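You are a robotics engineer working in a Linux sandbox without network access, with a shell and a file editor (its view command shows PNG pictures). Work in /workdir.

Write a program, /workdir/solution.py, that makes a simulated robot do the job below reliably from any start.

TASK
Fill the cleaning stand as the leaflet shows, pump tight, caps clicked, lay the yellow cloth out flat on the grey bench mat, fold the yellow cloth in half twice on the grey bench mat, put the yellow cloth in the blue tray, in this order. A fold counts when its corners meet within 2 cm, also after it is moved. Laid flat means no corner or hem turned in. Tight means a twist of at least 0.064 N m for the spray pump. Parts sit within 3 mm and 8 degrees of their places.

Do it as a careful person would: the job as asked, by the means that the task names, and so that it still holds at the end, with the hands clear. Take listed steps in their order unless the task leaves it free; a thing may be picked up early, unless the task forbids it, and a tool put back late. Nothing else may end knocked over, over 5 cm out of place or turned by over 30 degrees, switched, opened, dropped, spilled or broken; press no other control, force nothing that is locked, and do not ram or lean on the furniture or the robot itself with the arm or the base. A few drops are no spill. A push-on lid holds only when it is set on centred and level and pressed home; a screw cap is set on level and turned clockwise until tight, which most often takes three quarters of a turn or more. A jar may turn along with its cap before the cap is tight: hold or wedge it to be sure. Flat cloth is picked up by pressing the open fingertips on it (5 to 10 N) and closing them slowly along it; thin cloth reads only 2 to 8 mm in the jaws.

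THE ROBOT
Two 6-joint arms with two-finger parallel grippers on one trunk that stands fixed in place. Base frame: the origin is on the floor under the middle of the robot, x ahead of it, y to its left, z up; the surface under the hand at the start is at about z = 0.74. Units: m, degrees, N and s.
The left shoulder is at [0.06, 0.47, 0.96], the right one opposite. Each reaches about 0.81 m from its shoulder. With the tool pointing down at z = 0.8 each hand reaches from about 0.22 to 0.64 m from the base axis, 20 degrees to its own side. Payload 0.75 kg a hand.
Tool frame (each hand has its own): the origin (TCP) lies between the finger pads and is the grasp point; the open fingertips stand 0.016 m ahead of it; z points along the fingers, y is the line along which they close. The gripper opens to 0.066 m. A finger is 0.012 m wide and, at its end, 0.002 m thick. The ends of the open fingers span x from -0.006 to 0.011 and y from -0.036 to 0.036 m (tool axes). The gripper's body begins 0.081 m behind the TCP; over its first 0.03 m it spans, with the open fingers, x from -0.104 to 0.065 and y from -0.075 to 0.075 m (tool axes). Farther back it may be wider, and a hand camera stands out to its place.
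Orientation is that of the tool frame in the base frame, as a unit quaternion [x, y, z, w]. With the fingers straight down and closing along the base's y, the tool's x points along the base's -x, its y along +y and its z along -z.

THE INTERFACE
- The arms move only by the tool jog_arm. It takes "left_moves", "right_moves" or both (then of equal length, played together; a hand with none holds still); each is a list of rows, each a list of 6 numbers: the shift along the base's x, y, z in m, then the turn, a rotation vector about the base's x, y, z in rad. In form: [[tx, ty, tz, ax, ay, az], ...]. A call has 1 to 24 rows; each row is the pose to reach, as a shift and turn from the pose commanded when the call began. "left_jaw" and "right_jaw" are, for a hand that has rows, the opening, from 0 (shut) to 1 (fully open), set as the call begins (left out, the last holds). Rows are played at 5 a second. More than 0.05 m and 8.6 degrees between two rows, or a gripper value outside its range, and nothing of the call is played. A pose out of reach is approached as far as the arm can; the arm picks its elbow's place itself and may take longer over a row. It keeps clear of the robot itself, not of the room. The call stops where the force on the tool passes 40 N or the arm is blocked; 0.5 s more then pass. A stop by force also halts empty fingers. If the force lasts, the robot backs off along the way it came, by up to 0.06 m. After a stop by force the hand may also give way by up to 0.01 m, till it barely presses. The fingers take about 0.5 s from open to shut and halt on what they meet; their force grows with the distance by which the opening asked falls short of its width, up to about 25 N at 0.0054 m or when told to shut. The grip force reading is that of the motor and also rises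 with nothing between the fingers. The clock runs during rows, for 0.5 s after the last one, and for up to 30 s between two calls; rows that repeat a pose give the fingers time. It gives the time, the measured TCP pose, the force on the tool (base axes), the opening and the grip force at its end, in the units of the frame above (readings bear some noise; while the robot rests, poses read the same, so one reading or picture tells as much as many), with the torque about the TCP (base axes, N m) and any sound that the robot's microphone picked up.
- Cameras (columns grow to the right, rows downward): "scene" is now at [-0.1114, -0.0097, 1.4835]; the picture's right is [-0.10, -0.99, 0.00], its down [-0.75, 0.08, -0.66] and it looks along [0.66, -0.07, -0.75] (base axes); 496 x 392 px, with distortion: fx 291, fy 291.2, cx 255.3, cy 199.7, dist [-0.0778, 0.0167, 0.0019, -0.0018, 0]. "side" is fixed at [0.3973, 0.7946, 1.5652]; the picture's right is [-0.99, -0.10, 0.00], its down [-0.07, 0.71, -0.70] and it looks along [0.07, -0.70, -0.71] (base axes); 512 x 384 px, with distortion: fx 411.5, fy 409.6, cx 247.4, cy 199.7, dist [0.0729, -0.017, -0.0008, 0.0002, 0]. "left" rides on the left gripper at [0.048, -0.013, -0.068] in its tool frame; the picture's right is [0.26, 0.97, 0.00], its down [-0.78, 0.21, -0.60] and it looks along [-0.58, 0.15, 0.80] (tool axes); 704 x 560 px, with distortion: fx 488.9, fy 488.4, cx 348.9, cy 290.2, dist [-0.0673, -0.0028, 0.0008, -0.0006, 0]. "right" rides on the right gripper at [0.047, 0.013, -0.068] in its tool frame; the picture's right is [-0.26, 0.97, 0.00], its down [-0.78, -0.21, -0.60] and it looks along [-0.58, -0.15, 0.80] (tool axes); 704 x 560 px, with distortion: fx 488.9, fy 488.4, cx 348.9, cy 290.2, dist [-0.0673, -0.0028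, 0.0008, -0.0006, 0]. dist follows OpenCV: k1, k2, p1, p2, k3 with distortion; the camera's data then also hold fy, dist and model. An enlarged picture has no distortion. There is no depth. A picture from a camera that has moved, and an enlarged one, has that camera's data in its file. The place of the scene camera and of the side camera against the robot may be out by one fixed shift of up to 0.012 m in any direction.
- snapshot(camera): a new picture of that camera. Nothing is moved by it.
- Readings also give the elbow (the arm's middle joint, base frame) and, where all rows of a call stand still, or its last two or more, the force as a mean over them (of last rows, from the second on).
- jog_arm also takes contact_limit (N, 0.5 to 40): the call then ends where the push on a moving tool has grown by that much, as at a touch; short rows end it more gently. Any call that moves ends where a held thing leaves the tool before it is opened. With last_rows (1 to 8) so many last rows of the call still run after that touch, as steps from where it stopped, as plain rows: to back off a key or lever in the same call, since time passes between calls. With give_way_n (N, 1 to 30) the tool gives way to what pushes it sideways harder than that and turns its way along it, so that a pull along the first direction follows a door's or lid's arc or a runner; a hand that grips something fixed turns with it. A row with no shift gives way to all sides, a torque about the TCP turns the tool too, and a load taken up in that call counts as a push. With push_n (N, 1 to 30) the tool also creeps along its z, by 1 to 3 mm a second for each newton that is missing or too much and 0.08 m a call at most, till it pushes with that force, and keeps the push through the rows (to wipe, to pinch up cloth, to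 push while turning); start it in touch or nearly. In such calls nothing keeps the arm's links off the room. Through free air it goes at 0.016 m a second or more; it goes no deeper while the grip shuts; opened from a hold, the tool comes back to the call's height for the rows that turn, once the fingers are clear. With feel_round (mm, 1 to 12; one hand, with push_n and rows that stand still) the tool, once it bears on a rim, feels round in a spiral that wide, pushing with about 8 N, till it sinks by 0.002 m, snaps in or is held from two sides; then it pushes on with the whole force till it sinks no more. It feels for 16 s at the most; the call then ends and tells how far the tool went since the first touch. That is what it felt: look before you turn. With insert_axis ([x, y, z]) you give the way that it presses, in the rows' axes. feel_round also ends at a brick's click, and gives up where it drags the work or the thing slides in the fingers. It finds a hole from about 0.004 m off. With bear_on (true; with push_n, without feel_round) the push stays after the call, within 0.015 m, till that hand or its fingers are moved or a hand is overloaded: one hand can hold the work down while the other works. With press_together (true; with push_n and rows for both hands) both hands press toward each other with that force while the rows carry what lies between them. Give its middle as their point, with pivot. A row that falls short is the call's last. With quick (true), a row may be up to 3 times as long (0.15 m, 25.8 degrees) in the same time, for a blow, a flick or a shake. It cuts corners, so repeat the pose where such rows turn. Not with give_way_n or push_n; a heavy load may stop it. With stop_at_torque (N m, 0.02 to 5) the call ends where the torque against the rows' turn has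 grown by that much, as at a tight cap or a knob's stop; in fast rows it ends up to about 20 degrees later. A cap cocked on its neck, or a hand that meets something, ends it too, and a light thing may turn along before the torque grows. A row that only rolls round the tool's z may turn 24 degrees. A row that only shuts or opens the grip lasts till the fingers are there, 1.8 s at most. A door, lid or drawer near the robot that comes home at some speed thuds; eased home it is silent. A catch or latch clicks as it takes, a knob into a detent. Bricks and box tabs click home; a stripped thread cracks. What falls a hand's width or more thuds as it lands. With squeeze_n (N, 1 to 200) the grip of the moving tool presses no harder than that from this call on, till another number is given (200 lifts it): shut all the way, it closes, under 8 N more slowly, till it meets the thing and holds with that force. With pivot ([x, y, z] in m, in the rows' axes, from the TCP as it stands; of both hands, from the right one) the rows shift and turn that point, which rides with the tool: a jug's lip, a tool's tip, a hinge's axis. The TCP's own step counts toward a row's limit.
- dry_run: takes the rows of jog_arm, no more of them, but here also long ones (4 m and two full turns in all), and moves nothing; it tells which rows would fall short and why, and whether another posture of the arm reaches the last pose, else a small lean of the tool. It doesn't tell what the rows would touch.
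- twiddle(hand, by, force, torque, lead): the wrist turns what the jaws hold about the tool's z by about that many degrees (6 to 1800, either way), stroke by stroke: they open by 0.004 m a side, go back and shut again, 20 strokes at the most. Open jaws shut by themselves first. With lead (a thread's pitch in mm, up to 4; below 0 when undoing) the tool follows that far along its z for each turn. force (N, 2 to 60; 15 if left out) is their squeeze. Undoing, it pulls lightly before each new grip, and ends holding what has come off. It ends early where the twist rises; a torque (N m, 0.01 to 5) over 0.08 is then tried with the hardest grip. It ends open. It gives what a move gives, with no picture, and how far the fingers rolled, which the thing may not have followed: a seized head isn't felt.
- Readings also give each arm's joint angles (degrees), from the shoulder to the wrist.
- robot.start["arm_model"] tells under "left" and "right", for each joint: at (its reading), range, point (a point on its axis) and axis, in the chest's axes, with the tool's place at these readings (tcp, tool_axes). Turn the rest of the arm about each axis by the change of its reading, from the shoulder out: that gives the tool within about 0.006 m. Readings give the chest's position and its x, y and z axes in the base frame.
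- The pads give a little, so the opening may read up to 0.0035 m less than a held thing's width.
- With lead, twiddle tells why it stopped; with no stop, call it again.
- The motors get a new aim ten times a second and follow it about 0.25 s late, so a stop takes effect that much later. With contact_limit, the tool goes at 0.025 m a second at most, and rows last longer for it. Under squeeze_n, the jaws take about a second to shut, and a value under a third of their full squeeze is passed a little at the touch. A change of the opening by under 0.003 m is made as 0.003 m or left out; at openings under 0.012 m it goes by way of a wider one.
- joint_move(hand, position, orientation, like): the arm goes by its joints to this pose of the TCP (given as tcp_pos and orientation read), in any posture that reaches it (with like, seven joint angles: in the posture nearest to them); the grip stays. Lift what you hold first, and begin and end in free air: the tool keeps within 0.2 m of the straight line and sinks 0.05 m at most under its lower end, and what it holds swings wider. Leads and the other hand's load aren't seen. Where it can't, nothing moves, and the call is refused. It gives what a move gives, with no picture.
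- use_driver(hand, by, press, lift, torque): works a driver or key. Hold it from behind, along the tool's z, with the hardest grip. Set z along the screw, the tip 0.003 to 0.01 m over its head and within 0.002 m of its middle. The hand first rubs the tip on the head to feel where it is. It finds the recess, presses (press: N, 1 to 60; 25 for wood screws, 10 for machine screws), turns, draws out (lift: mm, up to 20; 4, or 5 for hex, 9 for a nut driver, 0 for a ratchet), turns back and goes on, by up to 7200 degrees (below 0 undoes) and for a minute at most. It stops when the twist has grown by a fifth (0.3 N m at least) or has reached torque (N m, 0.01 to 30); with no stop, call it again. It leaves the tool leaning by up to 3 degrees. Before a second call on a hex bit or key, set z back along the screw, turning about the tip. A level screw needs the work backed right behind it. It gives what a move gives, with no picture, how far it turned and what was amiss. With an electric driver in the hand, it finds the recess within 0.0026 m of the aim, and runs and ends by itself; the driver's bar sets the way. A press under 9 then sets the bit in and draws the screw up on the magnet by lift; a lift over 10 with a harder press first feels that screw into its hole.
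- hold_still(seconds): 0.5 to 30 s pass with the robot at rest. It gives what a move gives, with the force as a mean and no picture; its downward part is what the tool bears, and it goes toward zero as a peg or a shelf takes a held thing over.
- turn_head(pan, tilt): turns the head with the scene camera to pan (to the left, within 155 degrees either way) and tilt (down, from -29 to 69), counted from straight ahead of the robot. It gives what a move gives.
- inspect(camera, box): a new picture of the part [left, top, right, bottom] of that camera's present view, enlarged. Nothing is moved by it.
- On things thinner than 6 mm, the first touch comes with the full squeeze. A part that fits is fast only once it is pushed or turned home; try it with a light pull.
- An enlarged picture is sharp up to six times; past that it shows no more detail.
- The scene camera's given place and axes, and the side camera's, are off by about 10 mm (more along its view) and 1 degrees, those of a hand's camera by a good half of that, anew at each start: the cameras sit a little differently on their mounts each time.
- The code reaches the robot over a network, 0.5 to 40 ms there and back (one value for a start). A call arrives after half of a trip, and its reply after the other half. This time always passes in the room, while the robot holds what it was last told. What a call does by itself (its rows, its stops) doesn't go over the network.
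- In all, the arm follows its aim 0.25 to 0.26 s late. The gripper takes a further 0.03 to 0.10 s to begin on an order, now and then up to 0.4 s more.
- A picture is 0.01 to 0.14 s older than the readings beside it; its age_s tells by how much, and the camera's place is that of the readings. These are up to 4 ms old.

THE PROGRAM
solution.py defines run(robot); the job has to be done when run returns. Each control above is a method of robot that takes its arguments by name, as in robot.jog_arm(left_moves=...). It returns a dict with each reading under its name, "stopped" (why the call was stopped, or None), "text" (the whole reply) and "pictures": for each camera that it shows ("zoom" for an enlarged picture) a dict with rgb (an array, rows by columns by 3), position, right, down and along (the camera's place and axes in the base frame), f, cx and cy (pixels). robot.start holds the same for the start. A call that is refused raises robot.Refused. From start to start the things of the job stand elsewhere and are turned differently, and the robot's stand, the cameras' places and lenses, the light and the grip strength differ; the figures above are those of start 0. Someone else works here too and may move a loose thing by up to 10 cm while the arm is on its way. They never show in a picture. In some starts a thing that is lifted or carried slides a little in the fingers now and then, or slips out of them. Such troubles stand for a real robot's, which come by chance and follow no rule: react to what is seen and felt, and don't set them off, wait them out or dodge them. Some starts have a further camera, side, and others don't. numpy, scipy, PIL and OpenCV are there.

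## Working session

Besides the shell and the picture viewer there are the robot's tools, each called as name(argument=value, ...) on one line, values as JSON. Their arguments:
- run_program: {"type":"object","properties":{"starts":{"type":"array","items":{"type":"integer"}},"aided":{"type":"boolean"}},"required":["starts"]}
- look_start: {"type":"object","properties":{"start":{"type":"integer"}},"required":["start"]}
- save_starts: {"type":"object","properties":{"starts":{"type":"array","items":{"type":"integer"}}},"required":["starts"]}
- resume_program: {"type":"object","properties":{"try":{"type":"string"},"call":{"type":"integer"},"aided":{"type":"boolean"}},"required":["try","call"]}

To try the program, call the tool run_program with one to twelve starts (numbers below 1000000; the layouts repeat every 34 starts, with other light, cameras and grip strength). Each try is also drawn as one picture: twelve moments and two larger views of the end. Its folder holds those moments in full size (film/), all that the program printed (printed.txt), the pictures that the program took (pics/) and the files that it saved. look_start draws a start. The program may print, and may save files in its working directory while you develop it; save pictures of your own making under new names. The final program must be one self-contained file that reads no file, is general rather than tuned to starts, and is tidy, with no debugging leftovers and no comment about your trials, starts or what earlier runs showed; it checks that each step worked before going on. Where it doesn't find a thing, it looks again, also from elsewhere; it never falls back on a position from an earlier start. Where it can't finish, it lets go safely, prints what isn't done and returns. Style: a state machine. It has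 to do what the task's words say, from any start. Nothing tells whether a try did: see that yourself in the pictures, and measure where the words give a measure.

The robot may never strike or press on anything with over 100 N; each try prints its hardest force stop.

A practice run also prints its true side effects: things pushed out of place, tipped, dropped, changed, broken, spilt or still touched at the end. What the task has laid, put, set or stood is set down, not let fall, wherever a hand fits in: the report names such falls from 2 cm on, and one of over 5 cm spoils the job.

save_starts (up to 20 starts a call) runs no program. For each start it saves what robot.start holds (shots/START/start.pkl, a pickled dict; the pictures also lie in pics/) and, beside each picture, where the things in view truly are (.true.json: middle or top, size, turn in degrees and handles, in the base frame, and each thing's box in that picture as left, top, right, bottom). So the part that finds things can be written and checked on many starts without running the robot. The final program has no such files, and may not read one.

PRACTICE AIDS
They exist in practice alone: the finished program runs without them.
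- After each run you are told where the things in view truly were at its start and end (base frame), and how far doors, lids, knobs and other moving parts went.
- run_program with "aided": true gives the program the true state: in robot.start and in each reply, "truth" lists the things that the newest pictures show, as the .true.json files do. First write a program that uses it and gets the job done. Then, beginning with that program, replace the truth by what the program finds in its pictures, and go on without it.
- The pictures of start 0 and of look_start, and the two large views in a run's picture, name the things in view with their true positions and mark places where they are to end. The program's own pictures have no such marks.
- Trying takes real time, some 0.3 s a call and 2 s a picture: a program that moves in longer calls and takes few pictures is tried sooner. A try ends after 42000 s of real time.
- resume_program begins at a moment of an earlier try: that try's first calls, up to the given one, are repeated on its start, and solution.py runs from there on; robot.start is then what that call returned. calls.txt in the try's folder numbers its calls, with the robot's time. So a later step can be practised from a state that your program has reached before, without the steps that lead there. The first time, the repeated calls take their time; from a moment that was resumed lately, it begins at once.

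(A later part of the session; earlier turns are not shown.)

View /workdir/out/m.png

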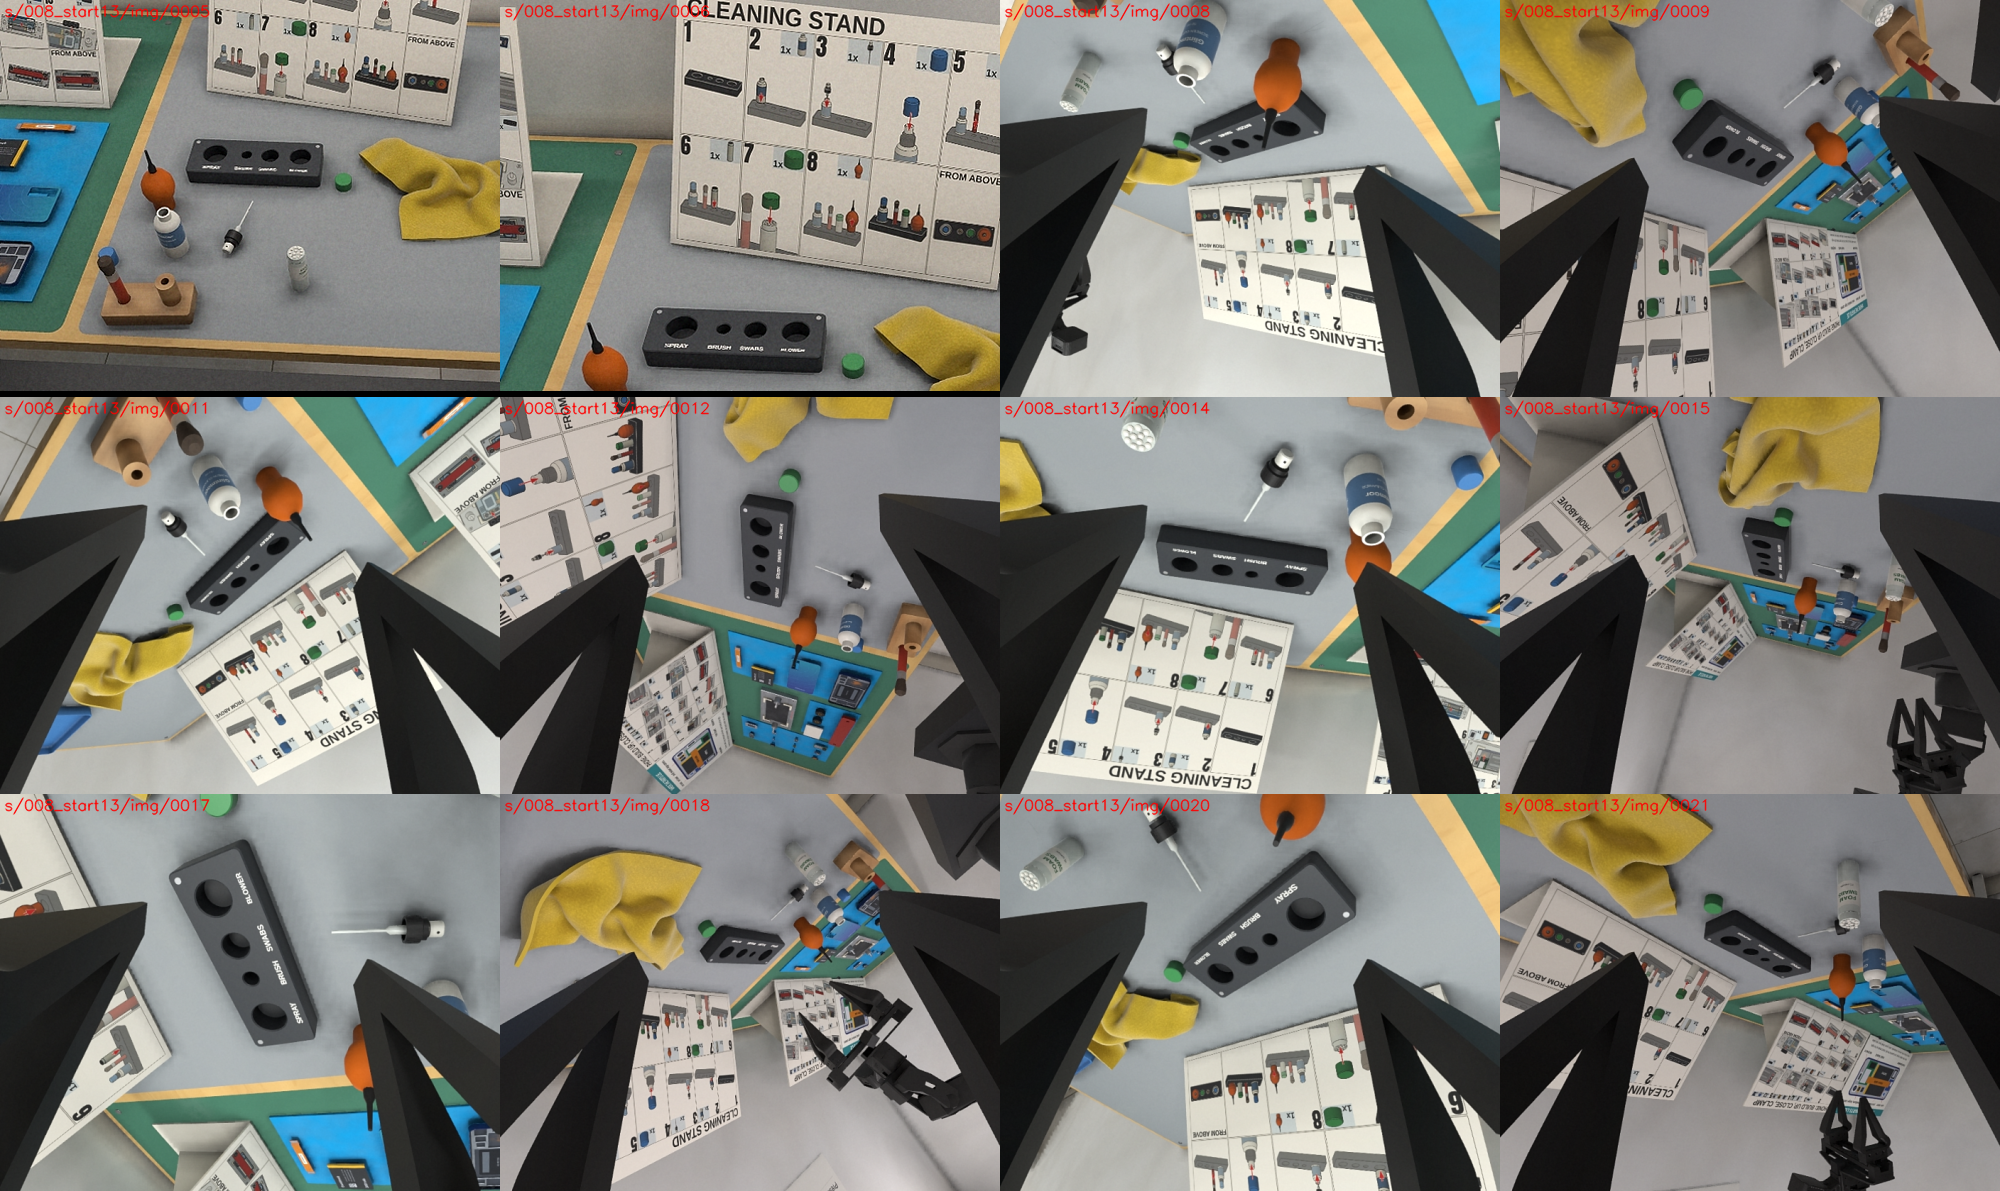

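```bash
cd /workdir/dev; cat > t_col.py <<'E'
from dv import *
np.set_printoptions(precision=2,suppress=True,linewidth=200)
RUNS=['007_start4','007_start7','007_start18','007_start21']+['008_start%d'%s for s in (9,13,15,17,18,19,25,27)]
PR={'spray bottle':[('label',16.8,45),('shoulder',13,69.3),('low',16.8,14)],'swab tube':[('top',0,75),('mid',12.2,45),('low',12.2,15),('up',12.2,63)],'dust blower':[('bulb',21.8,55),('noz',5,82)],
'dust brush':[('handle',6.7,50),('bristle',8.3,99),('top',0,110)],'blue cap':[('top',0,21.5),('side',11,10)],'green cap':[('top',0,16),('side',12.6,8)]}
from collections import defaultdict
D=defaultdict(list)
for r in RUNS:
    R=Run(r); T=R.T[21]
    tr=np.array(T['blue tray']['centre'])
    g=np.stack(np.meshgrid(np.arange(-0.17,0.15,0.01),np.arange(0.13,0.72,0.01),[0]),-1).reshape(-1,3)+at_height(tr,TABLE)
    for n in [4,5,8,11,14,17,20,9,12,18]:
        v=R.view(n); px=v.project(g); ok=v.shows(px)&(v.pose.local(g)[:,2]>0.02)
        im=cv2.GaussianBlur(v.rgb,(0,0),0.8).astype(float)
        c=v.pick(im,px[ok]); c=c[c.mean(1)>60]
        if len(c)<20: continue
        mat=np.median(c,0); cam='s' if v.camera=='scene' else 'h'
        D['mat',cam].append(mat)
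        def add(k,p):
            q=v.project(np.array([p]))
            if v.shows(q,5)[0] and n!=4: D[k,cam].append(v.pick(im,q)[0]/mat)
        for name,L in PR.items():
            if name not in T: continue
            f=at_height(T[name]['centre'],T[name]['foot_top_z'][0])
            for tag,rr,z in L: add(name+' '+tag,f+UP*z*MM+rr*MM*unit(at_height(v.pose.p-f,0)))
        add('tray',at_height(tr,0.744)); add('cloth',at_height(T['yellow cloth']['centre'],0.76)); add('block',at_height(T['drilled block']['centre'],0.764))
for k in sorted(D):
    a=np.array(D[k]); 
    if k[0]=='mat': print(k,len(a),np.percentile(a,[5,50,95],axis=0).ravel()); continue
    l=np.log(a+0.04); f=np.c_[l[:,0]-l[:,1],l[:,2]-l[:,1],l.max(1)]
    print('%-28s'%str(k),len(a),np.median(a,0),'r/g',np.percentile(f[:,0],[20,50,80]),'b/g',np.percentile(f[:,1],[20,50,80]),'v',np.percentile(f[:,2],[20,50,80]))
E
python3 t_col.py; python3 - <<'E'
import sys; sys.path.insert(0,'/workdir/dev')
from tab import truth
for s in range(24,36):
    T=truth(s)
    def c(n):
        if n not in T: return '    --    '
        p=T[n].get('centre',T[n].get('top')); return '%.2f,%5.2f'%(p[0],p[1])
    print(s,' | '.join(c(n) for n in ['spray bottle','swab tube','dust blower','dust brush','spray pump','blue cap','green cap','yellow cloth','blue tray','grey bench mat','leaflet']))
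E
```

```text
('block', 'h')               62 [0.81 0.58 0.4 ] r/g [0.2  0.27 0.31] b/g [-0.38 -0.32 -0.2 ] v [-0.33 -0.16  0.2 ]
('block', 's')               12 [1.21 0.96 0.71] r/g [0.22 0.22 0.24] b/g [-0.3  -0.29 -0.28] v [0.21 0.22 0.25]
('blue cap side', 'h')       76 [0.27 0.44 0.65] r/g [-0.48 -0.46 -0.34] b/g [0.32 0.36 0.4 ] v [-0.55 -0.37 -0.26]
('blue cap side', 's')       12 [0.24 0.4  0.58] r/g [-0.5  -0.48 -0.38] b/g [0.35 0.36 0.38] v [-0.63 -0.48 -0.28]
('blue cap top', 'h')        77 [0.53 0.88 1.27] r/g [-0.5  -0.46 -0.21] b/g [0.23 0.36 0.41] v [0.19 0.27 0.34]
('blue cap top', 's')        12 [0.56 0.88 1.27] r/g [-0.46 -0.44 -0.4 ] b/g [0.33 0.35 0.36] v [0.25 0.27 0.3 ]
('cloth', 'h')               50 [1.2  1.02 0.39] r/g [0.12 0.15 0.17] b/g [-0.92 -0.75 -0.47] v [-0.52  0.22  0.31]
('cloth', 's')               10 [1.24 1.05 0.34] r/g [0.17 0.17 0.19] b/g [-1.13 -1.06 -1.03] v [0.15 0.25 0.32]
('dust blower bulb', 'h')    81 [1.07 0.49 0.14] r/g [0.71 0.73 0.75] b/g [-1.16 -1.06 -0.97] v [-0.12  0.11  0.19]
('dust blower bulb', 's')    12 [0.98 0.44 0.12] r/g [0.74 0.76 0.76] b/g [-1.18 -1.1  -1.08] v [-0.09  0.02  0.14]
('dust blower noz', 'h')     83 [0.21 0.2  0.18] r/g [-0.01  0.06  0.19] b/g [-0.1  -0.03  0.07] v [-1.54 -1.33 -0.9 ]
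('dust blower noz', 's')     12 [0.31 0.18 0.12] r/g [0.23 0.46 0.74] b/g [-0.75 -0.29 -0.08] v [-1.35 -1.06 -0.69]
('dust brush bristle', 'h')  69 [0.31 0.28 0.24] r/g [0.13 0.16 0.18] b/g [-0.16 -0.13 -0.08] v [-1.26 -1.03 -0.93]
('dust brush bristle', 's')  12 [0.27 0.22 0.19] r/g [0.17 0.17 0.18] b/g [-0.21 -0.17 -0.13] v [-1.34 -1.16 -0.97]
('dust brush handle', 'h')   65 [0.76 0.27 0.22] r/g [0.83 0.93 1.  ] b/g [-0.24 -0.19 -0.15] v [-0.4  -0.23 -0.17]
('dust brush handle', 's')   12 [0.66 0.25 0.18] r/g [0.83 0.89 0.94] b/g [-0.32 -0.3  -0.28] v [-0.42 -0.35 -0.22]
('dust brush top', 'h')      70 [0.55 0.47 0.42] r/g [0.01 0.1  0.15] b/g [-0.13 -0.08  0.03] v [-0.65 -0.52 -0.33]
('dust brush top', 's')      12 [0.56 0.52 0.49] r/g [0.05 0.09 0.14] b/g [-0.12 -0.09 -0.03] v [-0.55 -0.49 -0.36]
('green cap side', 'h')      76 [0.23 0.42 0.29] r/g [-0.61 -0.56 -0.13] b/g [-0.44 -0.39 -0.1 ] v [-0.94 -0.77 -0.63]
('green cap side', 's')      12 [0.21 0.41 0.25] r/g [-0.63 -0.57 -0.52] b/g [-0.45 -0.42 -0.37] v [-0.94 -0.8  -0.66]
('green cap top', 'h')       76 [0.52 1.   0.62] r/g [-0.63 -0.58 -0.06] b/g [-0.46 -0.42 -0.12] v [-0.89  0.04  0.08]
('green cap top', 's')       12 [0.57 1.03 0.66] r/g [-0.57 -0.57 -0.5 ] b/g [-0.44 -0.42 -0.41] v [0.05 0.07 0.07]
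('mat', 'h') 96 [100.88 104.38 101.75 127.5  129.   124.   164.   169.   158.5 ]
('mat', 's') 24 [117.   120.3  114.3  125.5  129.5  126.   148.   144.   143.55]
('spray bottle label', 'h')  87 [0.41 0.54 0.69] r/g [-0.27 -0.23 -0.17] b/g [0.17 0.22 0.26] v [-0.47 -0.31 -0.22]
('spray bottle label', 's')  12 [0.37 0.5  0.62] r/g [-0.26 -0.23 -0.19] b/g [0.18 0.21 0.25] v [-0.52 -0.42 -0.34]
('spray bottle low', 'h')    84 [0.84 0.83 0.8 ] r/g [0.01 0.02 0.03] b/g [-0.06 -0.03 -0.  ] v [-0.25 -0.12 -0.01]
('spray bottle low', 's')    12 [0.73 0.72 0.68] r/g [0.01 0.02 0.03] b/g [-0.05 -0.04 -0.04] v [-0.31 -0.26 -0.13]
('spray bottle shoulder', 'h') 87 [1.42 1.39 1.33] r/g [0.01 0.03 0.04] b/g [-0.06 -0.03  0.  ] v [0.29 0.38 0.44]
('spray bottle shoulder', 's') 12 [1.37 1.34 1.29] r/g [0.02 0.03 0.03] b/g [-0.05 -0.04 -0.03] v [0.31 0.35 0.38]
('swab tube low', 'h')       77 [0.71 0.73 0.72] r/g [-0.03 -0.02  0.  ] b/g [-0.05 -0.02  0.01] v [-0.47 -0.26 -0.13]
('swab tube low', 's')       12 [0.65 0.66 0.64] r/g [-0.02 -0.02 -0.  ] b/g [-0.06 -0.03 -0.02] v [-0.61 -0.35 -0.23]
('swab tube mid', 'h')       79 [0.82 0.81 0.77] r/g [-0.05 -0.01  0.03] b/g [-0.11 -0.06 -0.02] v [-0.39 -0.15  0.07]
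('swab tube mid', 's')       12 [0.87 0.85 0.81] r/g [0.   0.03 0.03] b/g [-0.11 -0.06 -0.03] v [-0.18 -0.09 -0.  ]
('swab tube top', 'h')       83 [1.34 1.32 1.3 ] r/g [0.   0.02 0.03] b/g [-0.06 -0.03  0.01] v [0.18 0.32 0.41]
('swab tube top', 's')       12 [1.4  1.39 1.33] r/g [0.01 0.01 0.02] b/g [-0.05 -0.04 -0.03] v [0.3  0.37 0.41]
('swab tube up', 'h')        81 [0.91 0.92 0.89] r/g [-0.03 -0.01  0.01] b/g [-0.05 -0.02  0.01] v [-0.3  -0.04  0.09]
('swab tube up', 's')        12 [0.81 0.82 0.77] r/g [-0.02 -0.01 -0.  ] b/g [-0.06 -0.04 -0.03] v [-0.37 -0.15 -0.1 ]
('tray', 'h')                31 [0.18 0.17 0.18] r/g [-0.08 -0.02  0.02] b/g [-0.02  0.    0.27] v [-2.09 -1.53 -1.02]
24 0.45, 0.23 | 0.41, 0.17 | 0.52, 0.31 | 0.34, 0.24 | 0.56, 0.10 | 0.40, 0.10 | 0.46, 0.04 | 0.58,-0.04 |     --     | 0.65,-0.02 |     --    
25 0.34,-0.16 | 0.40, 0.06 | 0.54, 0.23 | 0.32, 0.13 | 0.45,-0.04 | 0.34, 0.22 | 0.40, 0.19 | 0.41,-0.23 | 0.45,-0.53 | 0.59,-0.22 |     --    
26 0.45, 0.21 | 0.57, 0.36 | 0.39, 0.31 | 0.32, 0.21 | 0.36,-0.04 | 0.58, 0.05 | 0.51, 0.34 | 0.41,-0.14 | 0.45,-0.38 | 0.59,-0.07 |     --    
27 0.51, 0.42 | 0.47, 0.23 | 0.38, 0.17 | 0.31, 0.34 | 0.42, 0.33 | 0.34, 0.41 | 0.34, 0.11 | 0.52,-0.09 | 0.45,-0.33 | 0.59,-0.02 |     --    
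28 0.39, 0.10 | 0.28, 0.03 | 0.45, 0.26 | 0.37, 0.29 | 0.36,-0.05 | 0.52, 0.02 | 0.32, 0.38 | 0.53,-0.11 | 0.45,-0.38 | 0.59,-0.07 | 0.73, 0.11
29 0.30, 0.26 | 0.60,-0.06 | 0.58, 0.26 | 0.41, 0.26 | 0.43, 0.02 | 0.46, 0.11 | 0.35,-0.05 | 0.50,-0.24 |     --     | 0.59,-0.17 |     --    
30 0.54, 0.24 | 0.49, 0.28 | 0.41, 0.30 | 0.35, 0.21 | 0.42,-0.05 | 0.38, 0.05 | 0.39, 0.37 | 0.58,-0.17 | 0.49,-0.38 | 0.65,-0.07 |     --    
31 0.49, 0.03 | 0.37, 0.11 | 0.50, 0.32 | 0.33, 0.30 | 0.43, 0.21 | 0.40, 0.33 | 0.42, 0.13 | 0.46,-0.09 |     --     | 0.59,-0.07 |     --    
32 0.54, 0.21 | 0.47, 0.27 | 0.35, 0.04 | 0.35, 0.33 | 0.47, 0.09 | 0.34, 0.15 | 0.45, 0.36 | 0.56,-0.07 | 0.49,-0.38 | 0.65,-0.07 |     --    
33 0.42, 0.36 | 0.36, 0.12 | 0.36, 0.23 | 0.31, 0.37 | 0.49, 0.23 | 0.45, 0.26 | 0.41, 0.15 | 0.49,-0.01 | 0.45,-0.28 | 0.59, 0.03 |     --    
34 0.44, 0.33 | 0.39, 0.04 | 0.56, 0.40 | 0.36, 0.37 | 0.48, 0.19 | 0.47, 0.11 | 0.43, 0.28 | 0.46,-0.03 | 0.49,-0.33 | 0.65,-0.02 |     --    
35 0.30, 0.08 | 0.40, 0.23 | 0.46, 0.43 | 0.30, 0.32 | 0.47, 0.32 | 0.33, 0.40 | 0.38, 0.15 | 0.43,-0.02 | 0.45,-0.28 | 0.59, 0.03 | 0.73, 0.17
```

```bash
cd /workdir/dev; python3 - <<'E'
from dv import *
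R=Run('008_start13')
for n in (4,5,6,24,25):
    p=list(R.L[n][1]['pics'].values())[0]; print(n,R.L[n][1]['args'],{k:(np.round(v,3) if not isinstance(v,str) else v) for k,v in p.items()})
print(R.L[28][1].keys()); print(R.L[28][1]['text'])
E
cat ../runs/008_start13/printed.txt; cat t_prof4.py
```

```text
4 {'camera': 'scene'} {'position': array([-0.11,  0.01,  1.48]), 'right': array([ 0.05, -1.  ,  0.  ]), 'down': array([-0.76, -0.04, -0.64]), 'along': array([ 0.64,  0.03, -0.77]), 'f': np.float64(276.8), 'cx': np.float64(255.3), 'cy': np.float64(199.7), 'fy': np.float64(277.0), 'dist': array([-0.08,  0.02,  0.  , -0.  ,  0.  ]), 'model': 'radial', 'age_s': np.float64(0.028)}
5 {'camera': 'scene', 'box': [105, 128, 311, 291]} {'position': array([-0.11,  0.01,  1.48]), 'right': array([ 0.05, -1.  ,  0.  ]), 'down': array([-0.76, -0.04, -0.64]), 'along': array([ 0.64,  0.03, -0.77]), 'f': np.float64(641.9), 'cx': np.float64(361.4), 'cy': np.float64(171.0), 'age_s': np.float64(0.035)}
6 {'camera': 'scene', 'box': [137, 90, 292, 212]} {'position': array([-0.11,  0.01,  1.48]), 'right': array([ 0.05, -1.  ,  0.  ]), 'down': array([-0.76, -0.04, -0.64]), 'along': array([ 0.64,  0.03, -0.77]), 'f': np.float64(858.7), 'cx': np.float64(378.0), 'cy': np.float64(349.6), 'age_s': np.float64(0.041)}
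24 {'camera': 'scene'} {'position': array([-0.11, -0.02,  1.48]), 'right': array([-0.18, -0.98,  0.  ]), 'down': array([-0.75,  0.14, -0.64]), 'along': array([ 0.63, -0.12, -0.77]), 'f': np.float64(276.8), 'cx': np.float64(255.3), 'cy': np.float64(199.7), 'fy': np.float64(277.0), 'dist': array([-0.08,  0.02,  0.  , -0.  ,  0.  ]), 'model': 'radial', 'age_s': np.float64(0.044)}
25 {'camera': 'scene', 'box': [163, 159, 331, 292]} {'position': array([-0.11, -0.02,  1.48]), 'right': array([-0.18, -0.98,  0.  ]), 'down': array([-0.75,  0.14, -0.64]), 'along': array([ 0.63, -0.12, -0.77]), 'f': np.float64(798.0), 'cx': np.float64(271.9), 'cy': np.float64(118.5), 'age_s': np.float64(0.017)}
dict_keys(['stopped', 'text', 't', 'left_tcp_pos', 'left_orientation', 'left_contact_force', 'left_wrist_torque', 'left_grip_width', 'left_grasp_force', 'left_joint angles', 'left_elbow', 'right_tcp_pos', 'right_orientation', 'right_contact_force', 'right_wrist_torque', 'right_grip_width', 'right_grasp_force', 'right_joint angles', 'right_elbow', "left joints allow a turn about the tool's z of", "right joints allow a turn about the tool's z of", 'chest position', 'chest axes', 'head pan, tilt', 'truth', 'pics', 'n', 'args'])
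t: 35.4
left_tcp_pos: [0.443, -0.0413, 0.7596]
left_orientation: [0.445, 0.887, -0.034, 0.115]
left_contact_force: [-11.3, 15.8, 6.6]
left_wrist_torque: [0.24, 0.3, -0.01]
left_grip_width: 0.045
left_grasp_force: 0.1
left_joint angles: [54.0, 67.5, 0.0, 35.3, -2.9, 63.9, 1.6]
left_elbow: [0.2362, 0.227, 1.0201]
right_tcp_pos: [0.5799, -0.199, 0.7616]
right_orientation: [0.417, 0.909, -0.002, 0.012]
right_contact_force: [-20.8, -11.9, 9.0]
right_wrist_torque: [-0.2, 0.46, -0.01]
right_grip_width: 0.0454
right_grasp_force: 0.4
right_joint angles: [27.9, 63.3, 0.0, 42.3, -1.2, 73.7, 77.5]
right_elbow: [0.32, -0.3318, 1.0421]
left joints allow a turn about the tool's z of: [170.0, -170.0]
right joints allow a turn about the tool's z of: [90.0, -250.0]
chest position: [-0.0001, 0.0, 0.9599]
chest axes: [[1.0, 0.0, 0.0002], [0.0, 1.0, 0.0], [-0.0002, 0.0, 1.0]]
head pan, tilt: [-10.5, 50.0]
exec(open('t_prof3.py').read().split("M={")[0])
V=views((91,94,17,20,14))
def f(a):
    Slab.CHAMFER=a[12]*MM
    return Slab((a[0],a[1],a[2]),5,[(a[3+i],a[7],a[8+i]) for i in range(4)],2)
a=np.array([198,66,26.5,-61.5,-13.5,22,68.5,3.5,17.4,7.2,12.5,15.2,1.2]); P=Pose([0.600,0.25,0.74],rot_z(-89.5*DEG)); free=twists(X*3*MM,[UP*0.05])
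for it in range(4):
    th=Thing(f(a),P); q=fit_edges(th,V,free); P=th.pose; poses=[]
    for v in V:
        t2=Thing(f(a),P); fit_edges(t2,[v],twists(v.pose.R.T[:2]*1*MM,[UP*0.003]),reaches=(2,1.2,0.9)); poses.append(t2.pose)
    for i in range(len(a)):
        ds=np.arange(-6,7)*(0.15 if it else 0.35)*(2 if i<2 else 1); sc=[]
        for d in ds:
            b=a.copy(); b[i]+=d; sc.append(score(f(b),poses,V)-0.001*d*d)
        a[i]+=ds[np.argmax(ndimage.gaussian_filter1d(sc,0.7))]
    print(a.round(1),q[0].round(2),P.p*1e3,[ (P.offset_to(p)[:3]*1e3).round(1) for p in poses])
th=Thing(f(a),poses[0]); v=V[0]; k=2; im=bgr(v,k,0.6)
for p in (v.project(th.edges(v)[0])+0.5)*k-0.5: cv2.circle(im,tuple(np.rint(p*16).astype(int)),14,(0,0,255),-1,cv2.LINE_AA,4)
for z,col in ((2,(0,255,0)),(4,(255,0,0)),(6,(0,255,255))):
    for x,y,rr in th.shape.holes[[0,3]]: draw(im,v,th.pose.world(ring([x,y,z*MM],rr,0.001)[0]),col,True,k)
ims=[im[100:700,420:1220]]
ax=unit([-0.52,-0.85,-0.06]); foot=np.array(T['spray pump']['centre'])-ax*0.044+[0.008,0.004,0]; foot[2]=0.7555
for n in (59,62):
    v=r.view(n); side=unit(np.cross(ax,v.pose.p-foot-ax*0.07)); k=10
    u,z=np.meshgrid(np.arange(-20*k,20*k)/k,np.arange(96*k,36*k,-1)/k)
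    im=sample(bgr(v,1,0.5),v.project(foot+u[...,None]*MM*side+z[...,None]*MM*ax))
    for zz in range(40,96,5): cv2.line(im,(0,(96-zz)*k),(24,(96-zz)*k),(0,0,255),1); cv2.putText(im,str(zz),(24,(96-zz)*k+4),0,0.4,(0,0,255),1)
    for uu in range(-15,16,5): cv2.line(im,((uu+20)*k,0),((uu+20)*k,14),(0,0,255),1)
    ims.append(im)
cv2.imwrite('../out/m1.png',np.hstack(ims))
```

```bash
cd /workdir/dev; cat > t_exp.py <<'E'
from dv import *
np.set_printoptions(precision=2,suppress=True,linewidth=200)
for r in ['007_start4','007_start18','008_start13','008_start25']:
    R=Run(r); T=R.T[21]; tr=np.array(T['blue tray']['centre']); print(r)
    g=np.stack(np.meshgrid(np.arange(-0.05,0.15,0.01),np.arange(0.4,0.72,0.01),[0]),-1).reshape(-1,3)+at_height(tr,TABLE)
    for n in [4,5,6,8,11,14,17,20,9,12,15,18,21]+R.shots()[13:20]:
        v=R.view(n); px=v.project(g); ok=v.shows(px)&(v.pose.local(g)[:,2]>0.02)
        c=v.pick(v.rgb,px[ok]).astype(float); c=c[(c.mean(1)>60)&(np.ptp(c,axis=1)<25)]
        if len(c)>30: print(' ',n,v.camera,np.median(c,0),'mean',v.rgb.mean().round(),end=';')
    print()
    v=R.view(4); print('tray',v.pick(v.rgb,v.project(at_height(tr,0.744)+np.array([[0,0,0],[0.05,0.05,0],[-0.05,-0.05,0]]))))
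E
python3 t_exp.py
```

```text
007_start4
  4 scene [119. 128. 124.] mean 111.0;  5 scene [120. 129. 126.] mean 112.0;  6 scene [116. 124. 121.] mean 137.0;  8 left [119.  121.5 118. ] mean 105.0;  11 left [106. 109. 105.] mean 90.0;  14 left [123. 125. 122.] mean 106.0;  17 left [101.5 104.  100. ] mean 87.0;  20 left [102. 105. 102.] mean 92.0;  9 right [114. 118. 116.] mean 94.0;  12 right [113. 118. 115.] mean 99.0;  15 right [112. 117. 114.] mean 100.0;  18 right [ 98. 102.  99.] mean 85.0;  21 right [ 97. 100.  98.] mean 87.0;  24 scene [120.5 128.  125. ] mean 115.0;  25 scene [125. 134. 131.] mean 121.0;  40 scene [121. 129. 126.] mean 121.0;
tray [[ 63 110 157]
 [ 67 113 163]
 [ 64 112 158]]
007_start18
  4 scene [119. 120. 115.] mean 99.0;  5 scene [121. 122. 117.] mean 102.0;  6 scene [115. 116. 112.] mean 123.0;  8 left [134.  135.5 127. ] mean 108.0;  11 left [130.5 131.5 123.5] mean 108.0;  14 left [124. 125. 118.] mean 99.0;  17 left [115.  116.5 109.5] mean 99.0;  20 left [115. 117. 110.] mean 99.0;  9 right [122. 118. 110.] mean 93.0;  12 right [120.  116.5 108. ] mean 92.0;  15 right [119. 116. 108.] mean 96.0;  18 right [106. 103.  96.] mean 82.0;  21 right [121. 118. 110.] mean 99.0;  24 scene [118. 120. 115.] mean 101.0;  25 scene [128. 131. 125.] mean 112.0;  40 scene [124.  126.  120.5] mean 108.0;
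tray [[ 59  98 140]
 [ 60 101 143]
 [ 57  96 137]]
008_start13
  4 scene [132.  133.5 133. ] mean 115.0;  5 scene [135. 135. 135.] mean 120.0;  6 scene [113. 113. 114.] mean 138.0;  8 left [167. 173. 175.] mean 140.0;  11 left [158. 165. 167.] mean 133.0;  14 left [163. 170. 171.] mean 132.0;  17 left [145. 151. 152.] mean 121.0;  20 left [142.  148.  149.5] mean 128.0;  9 right [130. 131. 135.] mean 108.0;  12 right [135. 136. 140.] mean 112.0;  15 right [123. 123. 127.] mean 103.0;  18 right [136.  136.  140.5] mean 117.0;  21 right [120. 121. 124.] mean 104.0;  24 scene [130. 132. 131.] mean 116.0;  25 scene [140. 141. 141.] mean 121.0;  32 scene [131. 132. 133.] mean 98.0;  35 scene [130. 132. 132.] mean 110.0;  38 scene [118.  120.  119.5] mean 97.0;  43 scene [140. 141. 141.] mean 119.0;
tray [[ 72 119 170]
 [ 67 110 165]
 [ 64 111 162]]
008_start25
  4 scene [129.5 131.  129. ] mean 100.0;  5 scene [129. 132. 130.] mean 111.0;  6 scene [122. 124. 122.] mean 129.0;  8 left [116. 117. 115.] mean 92.0;  11 left [121. 121. 120.] mean 97.0;  14 left [124. 125. 123.] mean 99.0;  17 left [116. 117. 116.] mean 100.0;  20 left [126. 126. 125.] mean 99.0;  9 right [124. 128. 129.] mean 100.0;  12 right [110. 114. 114.] mean 89.0;  15 right [131. 136. 136.] mean 107.0;  18 right [130.  134.  133.5] mean 107.0;  21 right [133. 137. 138.] mean 111.0;  24 scene [130. 133. 131.] mean 104.0;  25 scene [134. 136. 134.] mean 115.0;  32 scene [129. 131. 130.] mean 92.0;  35 scene [131. 133. 131.] mean 111.0;  38 scene [112. 114. 113.] mean 92.0;  43 scene [136. 138. 137.] mean 116.0;
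tray [[ 63 105 151]
 [ 66 108 155]
 [ 61 102 149]]
```

```bash
cd /workdir; sed -i 's/CHAMFER = 1.2 \* MM/CHAMFER = 1.0 * MM/' parts/p50_shapes.py; cat > parts/p55_things.py <<'E'
# ---------------------------------------------------------------- the things of the job

class Rest:
    """A way in which a thing may rest on the table, with the spots of colour that it then shows.

    A spot is (x, y, z, radius, colour) in mm, before the thing is turned to one of its yaws; the
    radius brings the spot round to the side that faces the camera. Blanks are spots just beside
    the thing, which lack its first colour.
    """

    def __init__(self, pose, spots, blanks, yaws=(0,)):
        self.pose, self.spots, self.yaws = pose, spots, np.array(yaws) * DEG
        self.blanks = [(x, y, *spots[0][2:]) for x, y in blanks]


def around(reach):
    return [(reach, 0), (-reach, 0), (0, reach), (0, -reach)]


def standing(shape, bands, foot=0):
    spots = [(0, 0, foot + z, radius, colour) for radius, z, colour in bands]
    return Rest(Pose(UP * foot * MM, np.eye(3)), spots, around(shape.radius / MM + 12))


def upside_down(shape, bands):
    return Rest(Pose(UP * shape.height, rot_y(np.pi)), standing(shape, bands).spots, around(shape.radius / MM + 12))


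def lying(shape, bands, pitch=0):
    R = rot_y((90 + pitch) * DEG)
    lowest = (shape.profile[:, 1] * R[2, 2] - shape.profile[:, 0] * np.cos(pitch * DEG)).min()
    pose = Pose([-bands[0][1] * MM, 0, -lowest], R)
    spots = [(*(pose.world(UP * z * MM) / MM), 0, colour) for _, z, colour in bands]
    return Rest(pose, spots, around(shape.radius / MM + 12)[2:], range(0, 360, 10))


class Part:
    """A loose part: its shape, its bands of colour, its likely rest first, and where it is gripped."""

    def __init__(self, shape, bands, grip, rests=(standing, lying)):
        self.shape, self.grip = shape, grip * MM
        self.rests = [rest(shape, bands) for rest in rests]


PARTS = {
    "spray bottle": Part(
        Turned([(15.8, 0), (16.8, 1), (16.8, 61.2), (16.6, 63.6), (14.4, 68.4), (8.5, 71.8), (8.5, 81.6)],
               [(16.8, 25.4), (16.8, 59.2), (6.2, 81.6)]),
        [(16.8, 34, "navy"), (16.8, 52, "navy"), (13, 69, "white")], 52),
    "spray pump": Part(
        Turned([(1.3, 0), (1.3, 45), (3.6, 48.5), (3.6, 58.5), (11.2, 58.5), (11.2, 70.5), (9, 72), (9, 76),
                (6.6, 76.5), (6.6, 88.5)], spacing=1.5),
        [(11.2, 65, "dark"), (6.6, 85, "white"), (1.3, 25, "white")], 64.5,
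        [lambda shape, bands: lying(shape, bands, 4)]),
    "blue cap": Part(
        Turned([(11, 0), (11, 19.1), (9.5, 21.5)], [(9.5, 21.5)], 1.5),
        [(0, 20, "blue"), (11, 9, "blue")], 14, (standing, lying, upside_down)),
    "dust brush": Part(
        Turned([(6.7, 0), (6.7, 84.4), (8.3, 99.4), (8, 106.2), (4.2, 110)], [(6.7, 70), (6.7, 84.4)]),
        [(6.7, 40, "red"), (6.7, 60, "red"), (8, 98, "dark")], 64,
        [lambda shape, bands: standing(shape, bands, 4), lying]),
    "swab tube": Part(
        Turned([(11.7, 0), (12.2, 0.7), (12.2, 66.8), (10.8, 67.8), (10.8, 75)], [(12.2, 29.2), (12.2, 59)]),
        [(0, 75, "white"), (12.2, 14, "dim")], 54),
    "green cap": Part(
        Turned([(12.6, 0), (12.6, 15), (11.8, 16)], [(11.8, 16)], 1.5),
        [(0, 15, "green"), (12.6, 7, "green")], 11, (standing, lying, upside_down)),
    "dust blower": Part(
        Turned([(14.3, 0), (14.8, 1), (14.8, 21.4), (20, 32.4), (22.8, 43.6), (21.8, 55.4), (15.6, 67.4),
                (6.4, 76.5), (5.4, 78.4), (4.7, 86.1), (2.4, 92.2), (1.6, 118)], [(5.4, 78.4)]),
        [(22, 48, "orange"), (14.8, 12, "orange"), (12, 70, "orange"), (4, 86, "dark")], 46),
}

HOLES = {"spray bottle": (-62.3, 4.4, 17.5), "dust brush": (-14, 4.4, 7.2),
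         "swab tube": (22, 4.4, 12.4), "dust blower": (68.2, 4.4, 15.3)}
HOLE_FLOOR = 4 * MM
UNTURNED = Pose(np.zeros(3), np.eye(3))
FIXTURES = {
    "stand": (Slab((200, 67, 26.5), 5, list(HOLES.values())),
              Rest(UNTURNED, [(x, y, 26, 0, "dark") for x in range(-90, 91, 36) for y in (-4, 25)],
                   [(x, y) for x in (-80, 0, 80) for y in (-68, 44)] + [(x, y) for x in (-112, 112) for y in (-15, 15)],
                   range(-120, -59, 3))),
    "block": (Slab((110, 48, 24), 4),
              Rest(UNTURNED, [(x, y, 22, 0, "wood") for x in (-46, 0, 46) for y in (-16, 16)],
                   [(x, y) for x in (-40, 40) for y in (-50, 50)] + [(-70, 0), (70, 0)], range(-180, 0, 5))),
    "tray": (Slab((210, 210, 22), 14, spacing=6),
             Rest(UNTURNED, [(x, y, 14, 0, "blue") for x in (-88, 0, 88) for y in (-88, 0, 88)],
                  around(124), range(-45, 45, 5))),
}
POST = Turned([(11, 24), (11, 64)])


E
cat > parts/p60_see.py <<'E'
# ---------------------------------------------------------------- finding things

HUES = {"blue": (-0.47, 0.36, 0.13), "navy": (-0.25, 0.21, 0.1), "green": (-0.57, -0.42, 0.18),
        "orange": (0.74, -1.05, 0.25), "red": (0.9, -0.25, 0.22), "wood": (0.25, -0.31, 0.1),
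        "yellow": (0.16, -1.0, 0.3)}
CELL = 0.004
BENCH = np.stack(np.meshgrid(np.arange(0.14, 0.76, CELL), np.arange(-0.68, 0.68, CELL), [TABLE], indexing="ij"), -1)[:, :, 0]


def ramp(values, low, high):
    return np.clip((values - low) / (high - low), 0, 1)


def tones(view):
    """Redness, blueness and brightness of each pixel, as logarithms against the grey mat."""
    if "tones" not in view.cache:
        rgb = cv2.GaussianBlur(view.rgb.astype(np.float32), (0, 0), 0.8)
        pixels = view.project(BENCH[35:120:2, 80:260:2].reshape(-1, 3))
        seen = view.pick(rgb, pixels[view.shows(pixels)])
        seen = seen[(seen.mean(1) > 70) & (np.ptp(seen, axis=1) < 0.22 * seen.mean(1))]
        mat = np.median(seen, 0) if len(seen) > 20 else np.full(3, 128, np.float32)
        red, green, blue = cv2.split(np.log(rgb / mat + 0.04))
        view.cache["tones"] = red - green, blue - green, np.maximum(np.maximum(red, green), blue)
    return view.cache["tones"]


def colour_map(view, colour):
    """How well, from 0 to 1, each pixel has that colour."""
    redness, blueness, bright = tones(view)
    if colour in HUES:
        red, blue, spread = HUES[colour]
        return np.exp(-(((redness - red) ** 2 + (blueness - blue) ** 2) / (2 * spread ** 2)) ** 2) * ramp(bright, -1.5, -1.1)
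    plain = ramp(np.hypot(redness, blueness), 0.2, 0.1)
    if colour == "dark":
        return ramp(bright, -0.45, -0.8) * ramp(np.hypot(redness, blueness), 0.5, 0.3)
    if colour == "white":
        return ramp(bright, 0.08, 0.3) * plain
    if colour == "dim":
        return ramp(bright, 0, -0.2) * ramp(bright, -1.0, -0.7) * plain
    return ramp(bright, -0.7, -0.4) * plain


def votes(views, z, radius, colour):
    """For each cell of the bench, the share of the views that see that colour at that height over it."""
    total, count = np.zeros(BENCH.shape[:2]), np.full(BENCH.shape[:2], 0.3)
    for view in views:
        points = BENCH + UP * z * MM + unit((view.pose.p - BENCH) * [1, 1, 0]) * radius * MM
        pixels = view.project(points)
        shown = view.shows(pixels, 2) & (unit(points - view.pose.p) @ view.pose.R[:, 2] > 0.6)
        total += shown * sample(colour_map(view, colour), pixels)
        count += shown
    return (total / count).astype(np.float32)


def likely_poses(rest, views, allowed, count):
    """The places where a resting thing's colours show best, as (score, pose)."""
    maps = {spot[2:]: votes(views, *spot[2:]) for spot in rest.spots}

    def mean_of(spots, yaw):
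        shifts = [rot_z(yaw) @ [x, y, 0] * MM / CELL for x, y, *_ in spots]
        return np.mean([cv2.warpAffine(maps[spot[2:]], np.float32([[1, 0, -shift[1]], [0, 1, -shift[0]]]), allowed.shape[::-1])
                        for spot, shift in zip(spots, shifts)], 0)

    scores = np.array([mean_of(rest.spots, yaw) - mean_of(rest.blanks, yaw) for yaw in rest.yaws])
    best = cv2.GaussianBlur(scores.max(0), (0, 0), 0.8) * allowed
    peaks = np.argwhere((best == ndimage.maximum_filter(best, 7)) & (best > 0.08))
    peaks = peaks[np.argsort(-best[tuple(peaks.T)])[:count]]
    return [(best[i, j], Pose(BENCH[i, j], rot_z(rest.yaws[scores[:, i, j].argmax()])) * rest.pose) for i, j in peaks]


def table_freedom(thing, shift):
    """How a thing that rests on the table may be off its supposed pose."""
    axis = thing.pose.R[:, 2]
    middle = axis * thing.shape.height * 0.6
    shifts = np.diag([shift, shift, 1.0 * MM])
    if abs(axis[2]) < 0.7:
        return twists(shifts, [UP * 8 * DEG, np.cross(UP, axis) * 2 * DEG], middle)
    if isinstance(thing.shape, Slab):
        return twists(shifts, [UP * 3 * DEG])
    return twists(shifts, np.eye(3)[:2] * 0.3 * DEG)


def home_in(thing, views, others=(), reach=6 * MM):
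    """Fit a thing that is known to about that reach; returns the share of its edges that show."""
    tries = level_search(reach, max(1.0 * MM, reach / 7))
    thing.pose = best_of(thing, views, tries, others, reach / 3)
    if isinstance(thing.shape, Slab) or abs(thing.pose.R[2, 2]) < 0.7:
        middle = thing.pose.R[:, 2] * thing.shape.height * 0.7
        step = min(1.5 * DEG, 1.2 * MM / thing.shape.radius)
        yaws = twists(turns=np.outer(np.arange(-7, 8) * step, UP), about=middle)
        thing.pose = best_of(thing, views, grid_of(yaws, level_search(2 * MM, 1 * MM)), others)
    shares, counts = fit_edges(thing, views, table_freedom(thing, 3 * MM), others)
    return shares @ counts / (counts.sum() + 20)


def sharpest(views, point, count):
    """The views that show the point, the sharpest first."""
    showing = [view for view in views if view.shows(view.project(point[None]), 10)[0]
               and view.pose.local(point)[2] > 0.03]
    return sorted(showing, key=lambda view: view.pixel_size(point))[:count]


def search(shape, rest, views, allowed, others=(), count=3):
    """The best match for a resting thing anywhere on the allowed cells, as (colour score, edge share, thing)."""
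    found = []
    for score, pose in likely_poses(rest, views, allowed, count):
        if not found or score > 0.5 * found[0][0]:
            thing = Thing(shape, pose)
            near = sharpest(views, thing.point(shape.height / 2), 5)
            found.append((score, home_in(thing, near, others, 14 * MM if isinstance(shape, Slab) else 6 * MM), thing))
    return max(found, key=lambda match: match[0] * match[1], default=(0, 0, None))


def hide_pieces(view, pieces):
    """Mark the pixels that these convex pieces cover."""
    cover = np.zeros(view.hidden.shape, np.uint8)
    for piece in pieces:
        points = skin(piece, 0.03)
        points = points[unit(points - view.pose.p) @ view.pose.R[:, 2] > 0.25]
        if len(points) > 2:
            flat = view.pose.local(points)
            plain = flat[:, :2] / flat[:, 2:] * view.focal + view.centre
            pixels = np.where(length(flat[:, :2] / flat[:, 2:])[:, None] < 1.3, view.project(points), plain * 0.87 + view.centre * 0.13)
            cv2.fillConvexPoly(cover, cv2.convexHull(np.rint(pixels).astype(np.int32)), 1)
    view.hidden = cv2.dilate(cover, np.ones((5, 5), np.uint8)) > 0


E
cd dev; cat >> dv.py <<'E'
def masked(R,n):
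    v=R.view(n); P=[]
    for h in HANDS:
        p=arm_pieces(h,R.q[n][h]+R.cal.offsets(h),R.w[n][h]); P+=p[:6] if h==v.camera else p
    hide_pieces(v,P); return v
def dots(im,v,th,col=(0,0,255),k=1,others=()):
    for p in (v.project(th.edges(v,others)[0])+0.5)*k-0.5: cv2.circle(im,tuple(np.rint(p*16).astype(int)),10,col,-1,cv2.LINE_AA,4)
E
cat > t_det.py <<'E'
from dv import *
import sys,time
np.set_printoptions(precision=1,suppress=True,linewidth=200)
RUNS=['007_start4','007_start7','007_start18','007_start21']+['008_start%d'%s for s in (9,13,15,17,18,19,25,27)]
if len(sys.argv)>1: RUNS=[RUNS[int(a)] for a in sys.argv[1:]]
ims=[]
for r in RUNS:
    R=Run(r); T=R.T[21]; t0=time.time()
    V=[masked(R,n) for n in [4,5,6,8,11,14,17,20,9,12,15,18,21]]
    allowed=np.ones(BENCH.shape[:2],bool); things={}; out=r[4:]
    for name,(shape,rest) in FIXTURES.items():
        s,e,th=search(shape,rest,V,allowed); things[name]=th; out+=' | %s %.2f %.2f'%(name,s,e)
        tn={'block':'drilled block','tray':'blue tray'}.get(name)
        if tn: out+=str((th.pose.p-T[tn]['centre'])[:2]*1e3)
        if name!='block': allowed&=th.distance(BENCH+UP*0.01)>0.004
    print(out); out='   '
    for name in ['dust blower','dust brush','green cap','blue cap','spray bottle','spray pump','swab tube']:
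        P=PARTS[name]; s,e,th=search(P.shape,P.rests[0],V,allowed,list(things.values()))
        if th is None: out+=' | %s NONE'%name; continue
        things[name]=th; out+=' | %s %.2f %.2f %s'%(name[:7],s,e,(th.point(P.shape.height/2)-T[name]['centre'])*1e3)
        if name!='spray pump': allowed&=length((BENCH-th.pose.p)[...,:2])>P.shape.radius+0.005
    print(out,'%.1fs'%(time.time()-t0))
    for v in (V[1],V[4]):
        im=bgr(v); im[v.hidden]=im[v.hidden]//2+[0,60,0]
        for th in things.values(): dots(im,v,th)
        ims.append(im)
cv2.imwrite('../out/m.png',mont(ims[:8],4,500))
E
python3 t_det.py
```

```text
start4 | stand 0.48 0.85 | block 0.63 0.85[-3.9  0.4] | tray 0.77 0.82[-1.8  2.1]
    | dust bl 0.56 0.90 [-4.5  1.4 -0.4] | dust br 0.60 0.89 [-4.5  0.5 -0.5] | green c 0.72 0.86 [-4.1  0.9 -0.8] | blue ca 0.74 0.90 [-3.9  0.4 -0.5] | spray b 0.71 0.88 [-4.1  1.   0.1] | spray p 0.65 0.25 [317.1  28.3  -0.3] | swab tu 0.71 0.68 [-3.7  0.5 -1.6] 8.2s
start7 | stand 0.49 0.11 | block 0.66 0.78[-4.6  0.8] | tray 0.69 0.60[-6.2 -3.6]
    | dust bl 0.44 0.91 [-3.2  0.5 -1.3] | dust br 0.66 0.89 [-4.9  1.5 -1.2] | green c 0.76 0.80 [-3.9 -0.2 -0.4] | blue ca 0.73 0.91 [-3.9 -0.3 -0.1] | spray b 0.72 0.82 [-4.6  1.1 -0.5] | spray p 0.64 0.11 [ 343.7 -143.3    0.1] | swab tu 0.60 0.63 [-4.2 -0.2 -1.1] 8.1s
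start18 | stand 0.61 0.10 | block 0.75 0.69[ 0.8 -2.8] | tray 0.76 0.59[-5.2 -4.7]
    | dust bl 0.53 0.84 [ 1.2 -2.9  1.3] | dust br 0.63 0.80 [ 1.2 -1.6  0.6] | green c 0.71 0.84 [ 0.9 -2.5  1. ] | blue ca 0.70 0.85 [ 1.5 -3.5  1.3] | spray b 0.67 0.73 [-1.3 -2.8  1.7] | spray p 0.62 0.12 [ 139.1 -287.8   -0.1] | swab tu 0.89 0.54 [ 1.8 -0.6 -0.8] 8.1s
start21 | stand 0.53 0.80 | block 0.52 0.49[-3.7  2.2] | tray 0.77 0.71[-1.1  8.4]
    | dust bl 0.51 0.75 [-2.9  2.6 -1.1] | dust br 0.50 0.78 [-4.2  3.9 -0.9] | green c 0.76 0.51 [-3.9  4.8 -0.3] | blue ca 0.53 0.54 [-2.2  3.3 -0.9] | spray b 0.63 0.78 [-4.5  4.3 -0.5] | spray p 0.65 0.26 [205. -70.  -0.] | swab tu 0.68 0.49 [-3.2  3.6 -1.8] 8.3s
start9 | stand 0.65 0.09 | block 0.65 0.84[ 2.5 -3. ] | tray 0.77 0.83[-2.  -3.9]
    | dust bl 0.48 0.77 [ 3.4 -2.5 -0.1] | dust br 0.63 0.89 [ 2.1 -2.7  0.1] | green c 0.68 0.83 [-0.7 -2.8  0.1] | blue ca 0.72 0.94 [ 0.8 -3.1 -0. ] | spray b 0.70 0.83 [ 1.4 -4.1  0.3] | spray p 0.64 0.13 [ 168.7 -413.7   -0.3] | swab tu 0.86 0.75 [ 0.9 -4.1 -1.1] 8.0s
start13 | stand 0.49 0.18 | block 0.61 0.70[-3.2 -0.5] | tray 0.77 0.68[1.9 2.6]
    | dust bl 0.52 0.89 [-4.   0.2  0.2] | dust br 0.64 0.83 [-2.7 -1.2  0.1] | green c 0.82 0.88 [-1.8  1.7  0.1] | blue ca 0.39 0.58 [-4.3 -1.3 -0.5] | spray b 0.72 0.85 [-3.1 -0.6  0.1] | spray p 0.64 0.19 [ 258.8 -135.8   -0.3] | swab tu 0.85 0.62 [-0.9 -1.  -1.2] 8.2s
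start15 | stand 0.61 0.14 | block 0.71 0.83[-0.8 -0.9] | tray 0.77 0.76[ 1.1 -0.7]
    | dust bl 0.51 0.93 [-0.9 -1.3 -0.9] | dust br 0.63 0.85 [-0.4 -0.9 -0.6] | green c 0.78 0.85 [-0.  -1.4 -0.1] | blue ca 0.71 0.90 [-0.1 -1.6 -0.8] | spray b 0.70 0.81 [-0.  -1.7 -0.2] | spray p 0.63 0.19 [307.7   6.1  -0.3] | swab tu 0.87 0.63 [-1.  -2.  -2.2] 8.4s
start17 | stand 0.61 0.15 | block 0.66 0.77[-3.9  1.4] | tray 0.74 0.86[0.1 0.3]
    | dust bl 0.55 0.89 [-3.9  2.   0.3] | dust br 0.67 0.85 [-4.3  2.1  0.2] | green c 0.76 0.84 [-3.3  1.   0.2] | blue ca 0.70 0.90 [-3.8  2.1  0.7] | spray b 0.62 0.80 [-4.2  2.5  0.5] | spray p 0.63 0.20 [234.7 472.1   0.3] | swab tu 0.81 0.70 [-4.2  2.  -0.5] 8.4s
start18 | stand 0.61 0.12 | block 0.76 0.68[ 0.9 -2.3] | tray 0.76 0.56[-6.1 -3.9]
    | dust bl 0.53 0.79 [ 1.3 -2.7  0.9] | dust br 0.62 0.80 [ 1.4 -1.4  0.3] | green c 0.71 0.84 [ 1.  -2.4  0.7] | blue ca 0.70 0.82 [ 1.6 -3.3  0.9] | spray b 0.67 0.72 [-1.3 -2.7  1.5] | spray p 0.62 0.13 [ 139.1 -287.6   -0.1] | swab tu 0.89 0.47 [ 2.1 -0.4 -0.7] 8.1s
start19 | stand 0.58 0.13 | block 0.63 0.79[ 3.6 -1. ] | tray 0.76 0.77[1.5 0.1]
    | dust bl 0.53 0.90 [ 3.4 -2.5 -1.7] | dust br 0.64 0.76 [ 3.3 -0.9 -1.2] | green c 0.82 0.85 [ 2.2 -0.6 -1.6] | blue ca 0.70 0.94 [ 3.3 -1.6 -1.7] | spray b 0.72 0.80 [ 3.8 -1.6 -1.3] | spray p 0.64 0.17 [ 315.7 -318.1    1.7] | swab tu 0.86 0.68 [ 2.7 -1.  -2.5] 8.3s
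start25 | stand 0.54 0.83 | block 0.64 0.78[-3.4  1.5] | tray 0.68 0.44[-11.2  -0. ]
    | dust bl 0.59 0.93 [-3.9 -0.1 -0.5] | dust br 0.66 0.86 [-3.6  0.3 -0.7] | green c 0.76 0.86 [-3.6  0.8 -0.5] | blue ca 0.63 0.86 [-3.8  0.9 -0.3] | spray b 0.53 0.74 [-4.6  0.2 -0.5] | spray p 0.65 0.20 [ 236.4 -157.8   -0.1] | swab tu 0.87 0.60 [-3.5  0.3 -2. ] 8.6s
start27 | stand 0.49 0.70 | block 0.67 0.48[-1.5  1.1] | tray 0.79 0.76[-1.   5.7]
    | dust bl 0.50 0.53 [-3.   2.9 -0.3] | dust br 0.56 0.66 [-2.6  1.5 -0.5] | green c 0.66 0.82 [-2.2  1.6 -0.6] | blue ca 0.42 0.85 [-3.4  0.9  0.1] | spray b 0.66 0.73 [-4.3  0.1  1.6] | spray p 0.65 0.16 [ 327.  -309.1   -0.2] | swab tu 0.92 0.56 [-2.5  1.9 -0.6] 8.4s
```

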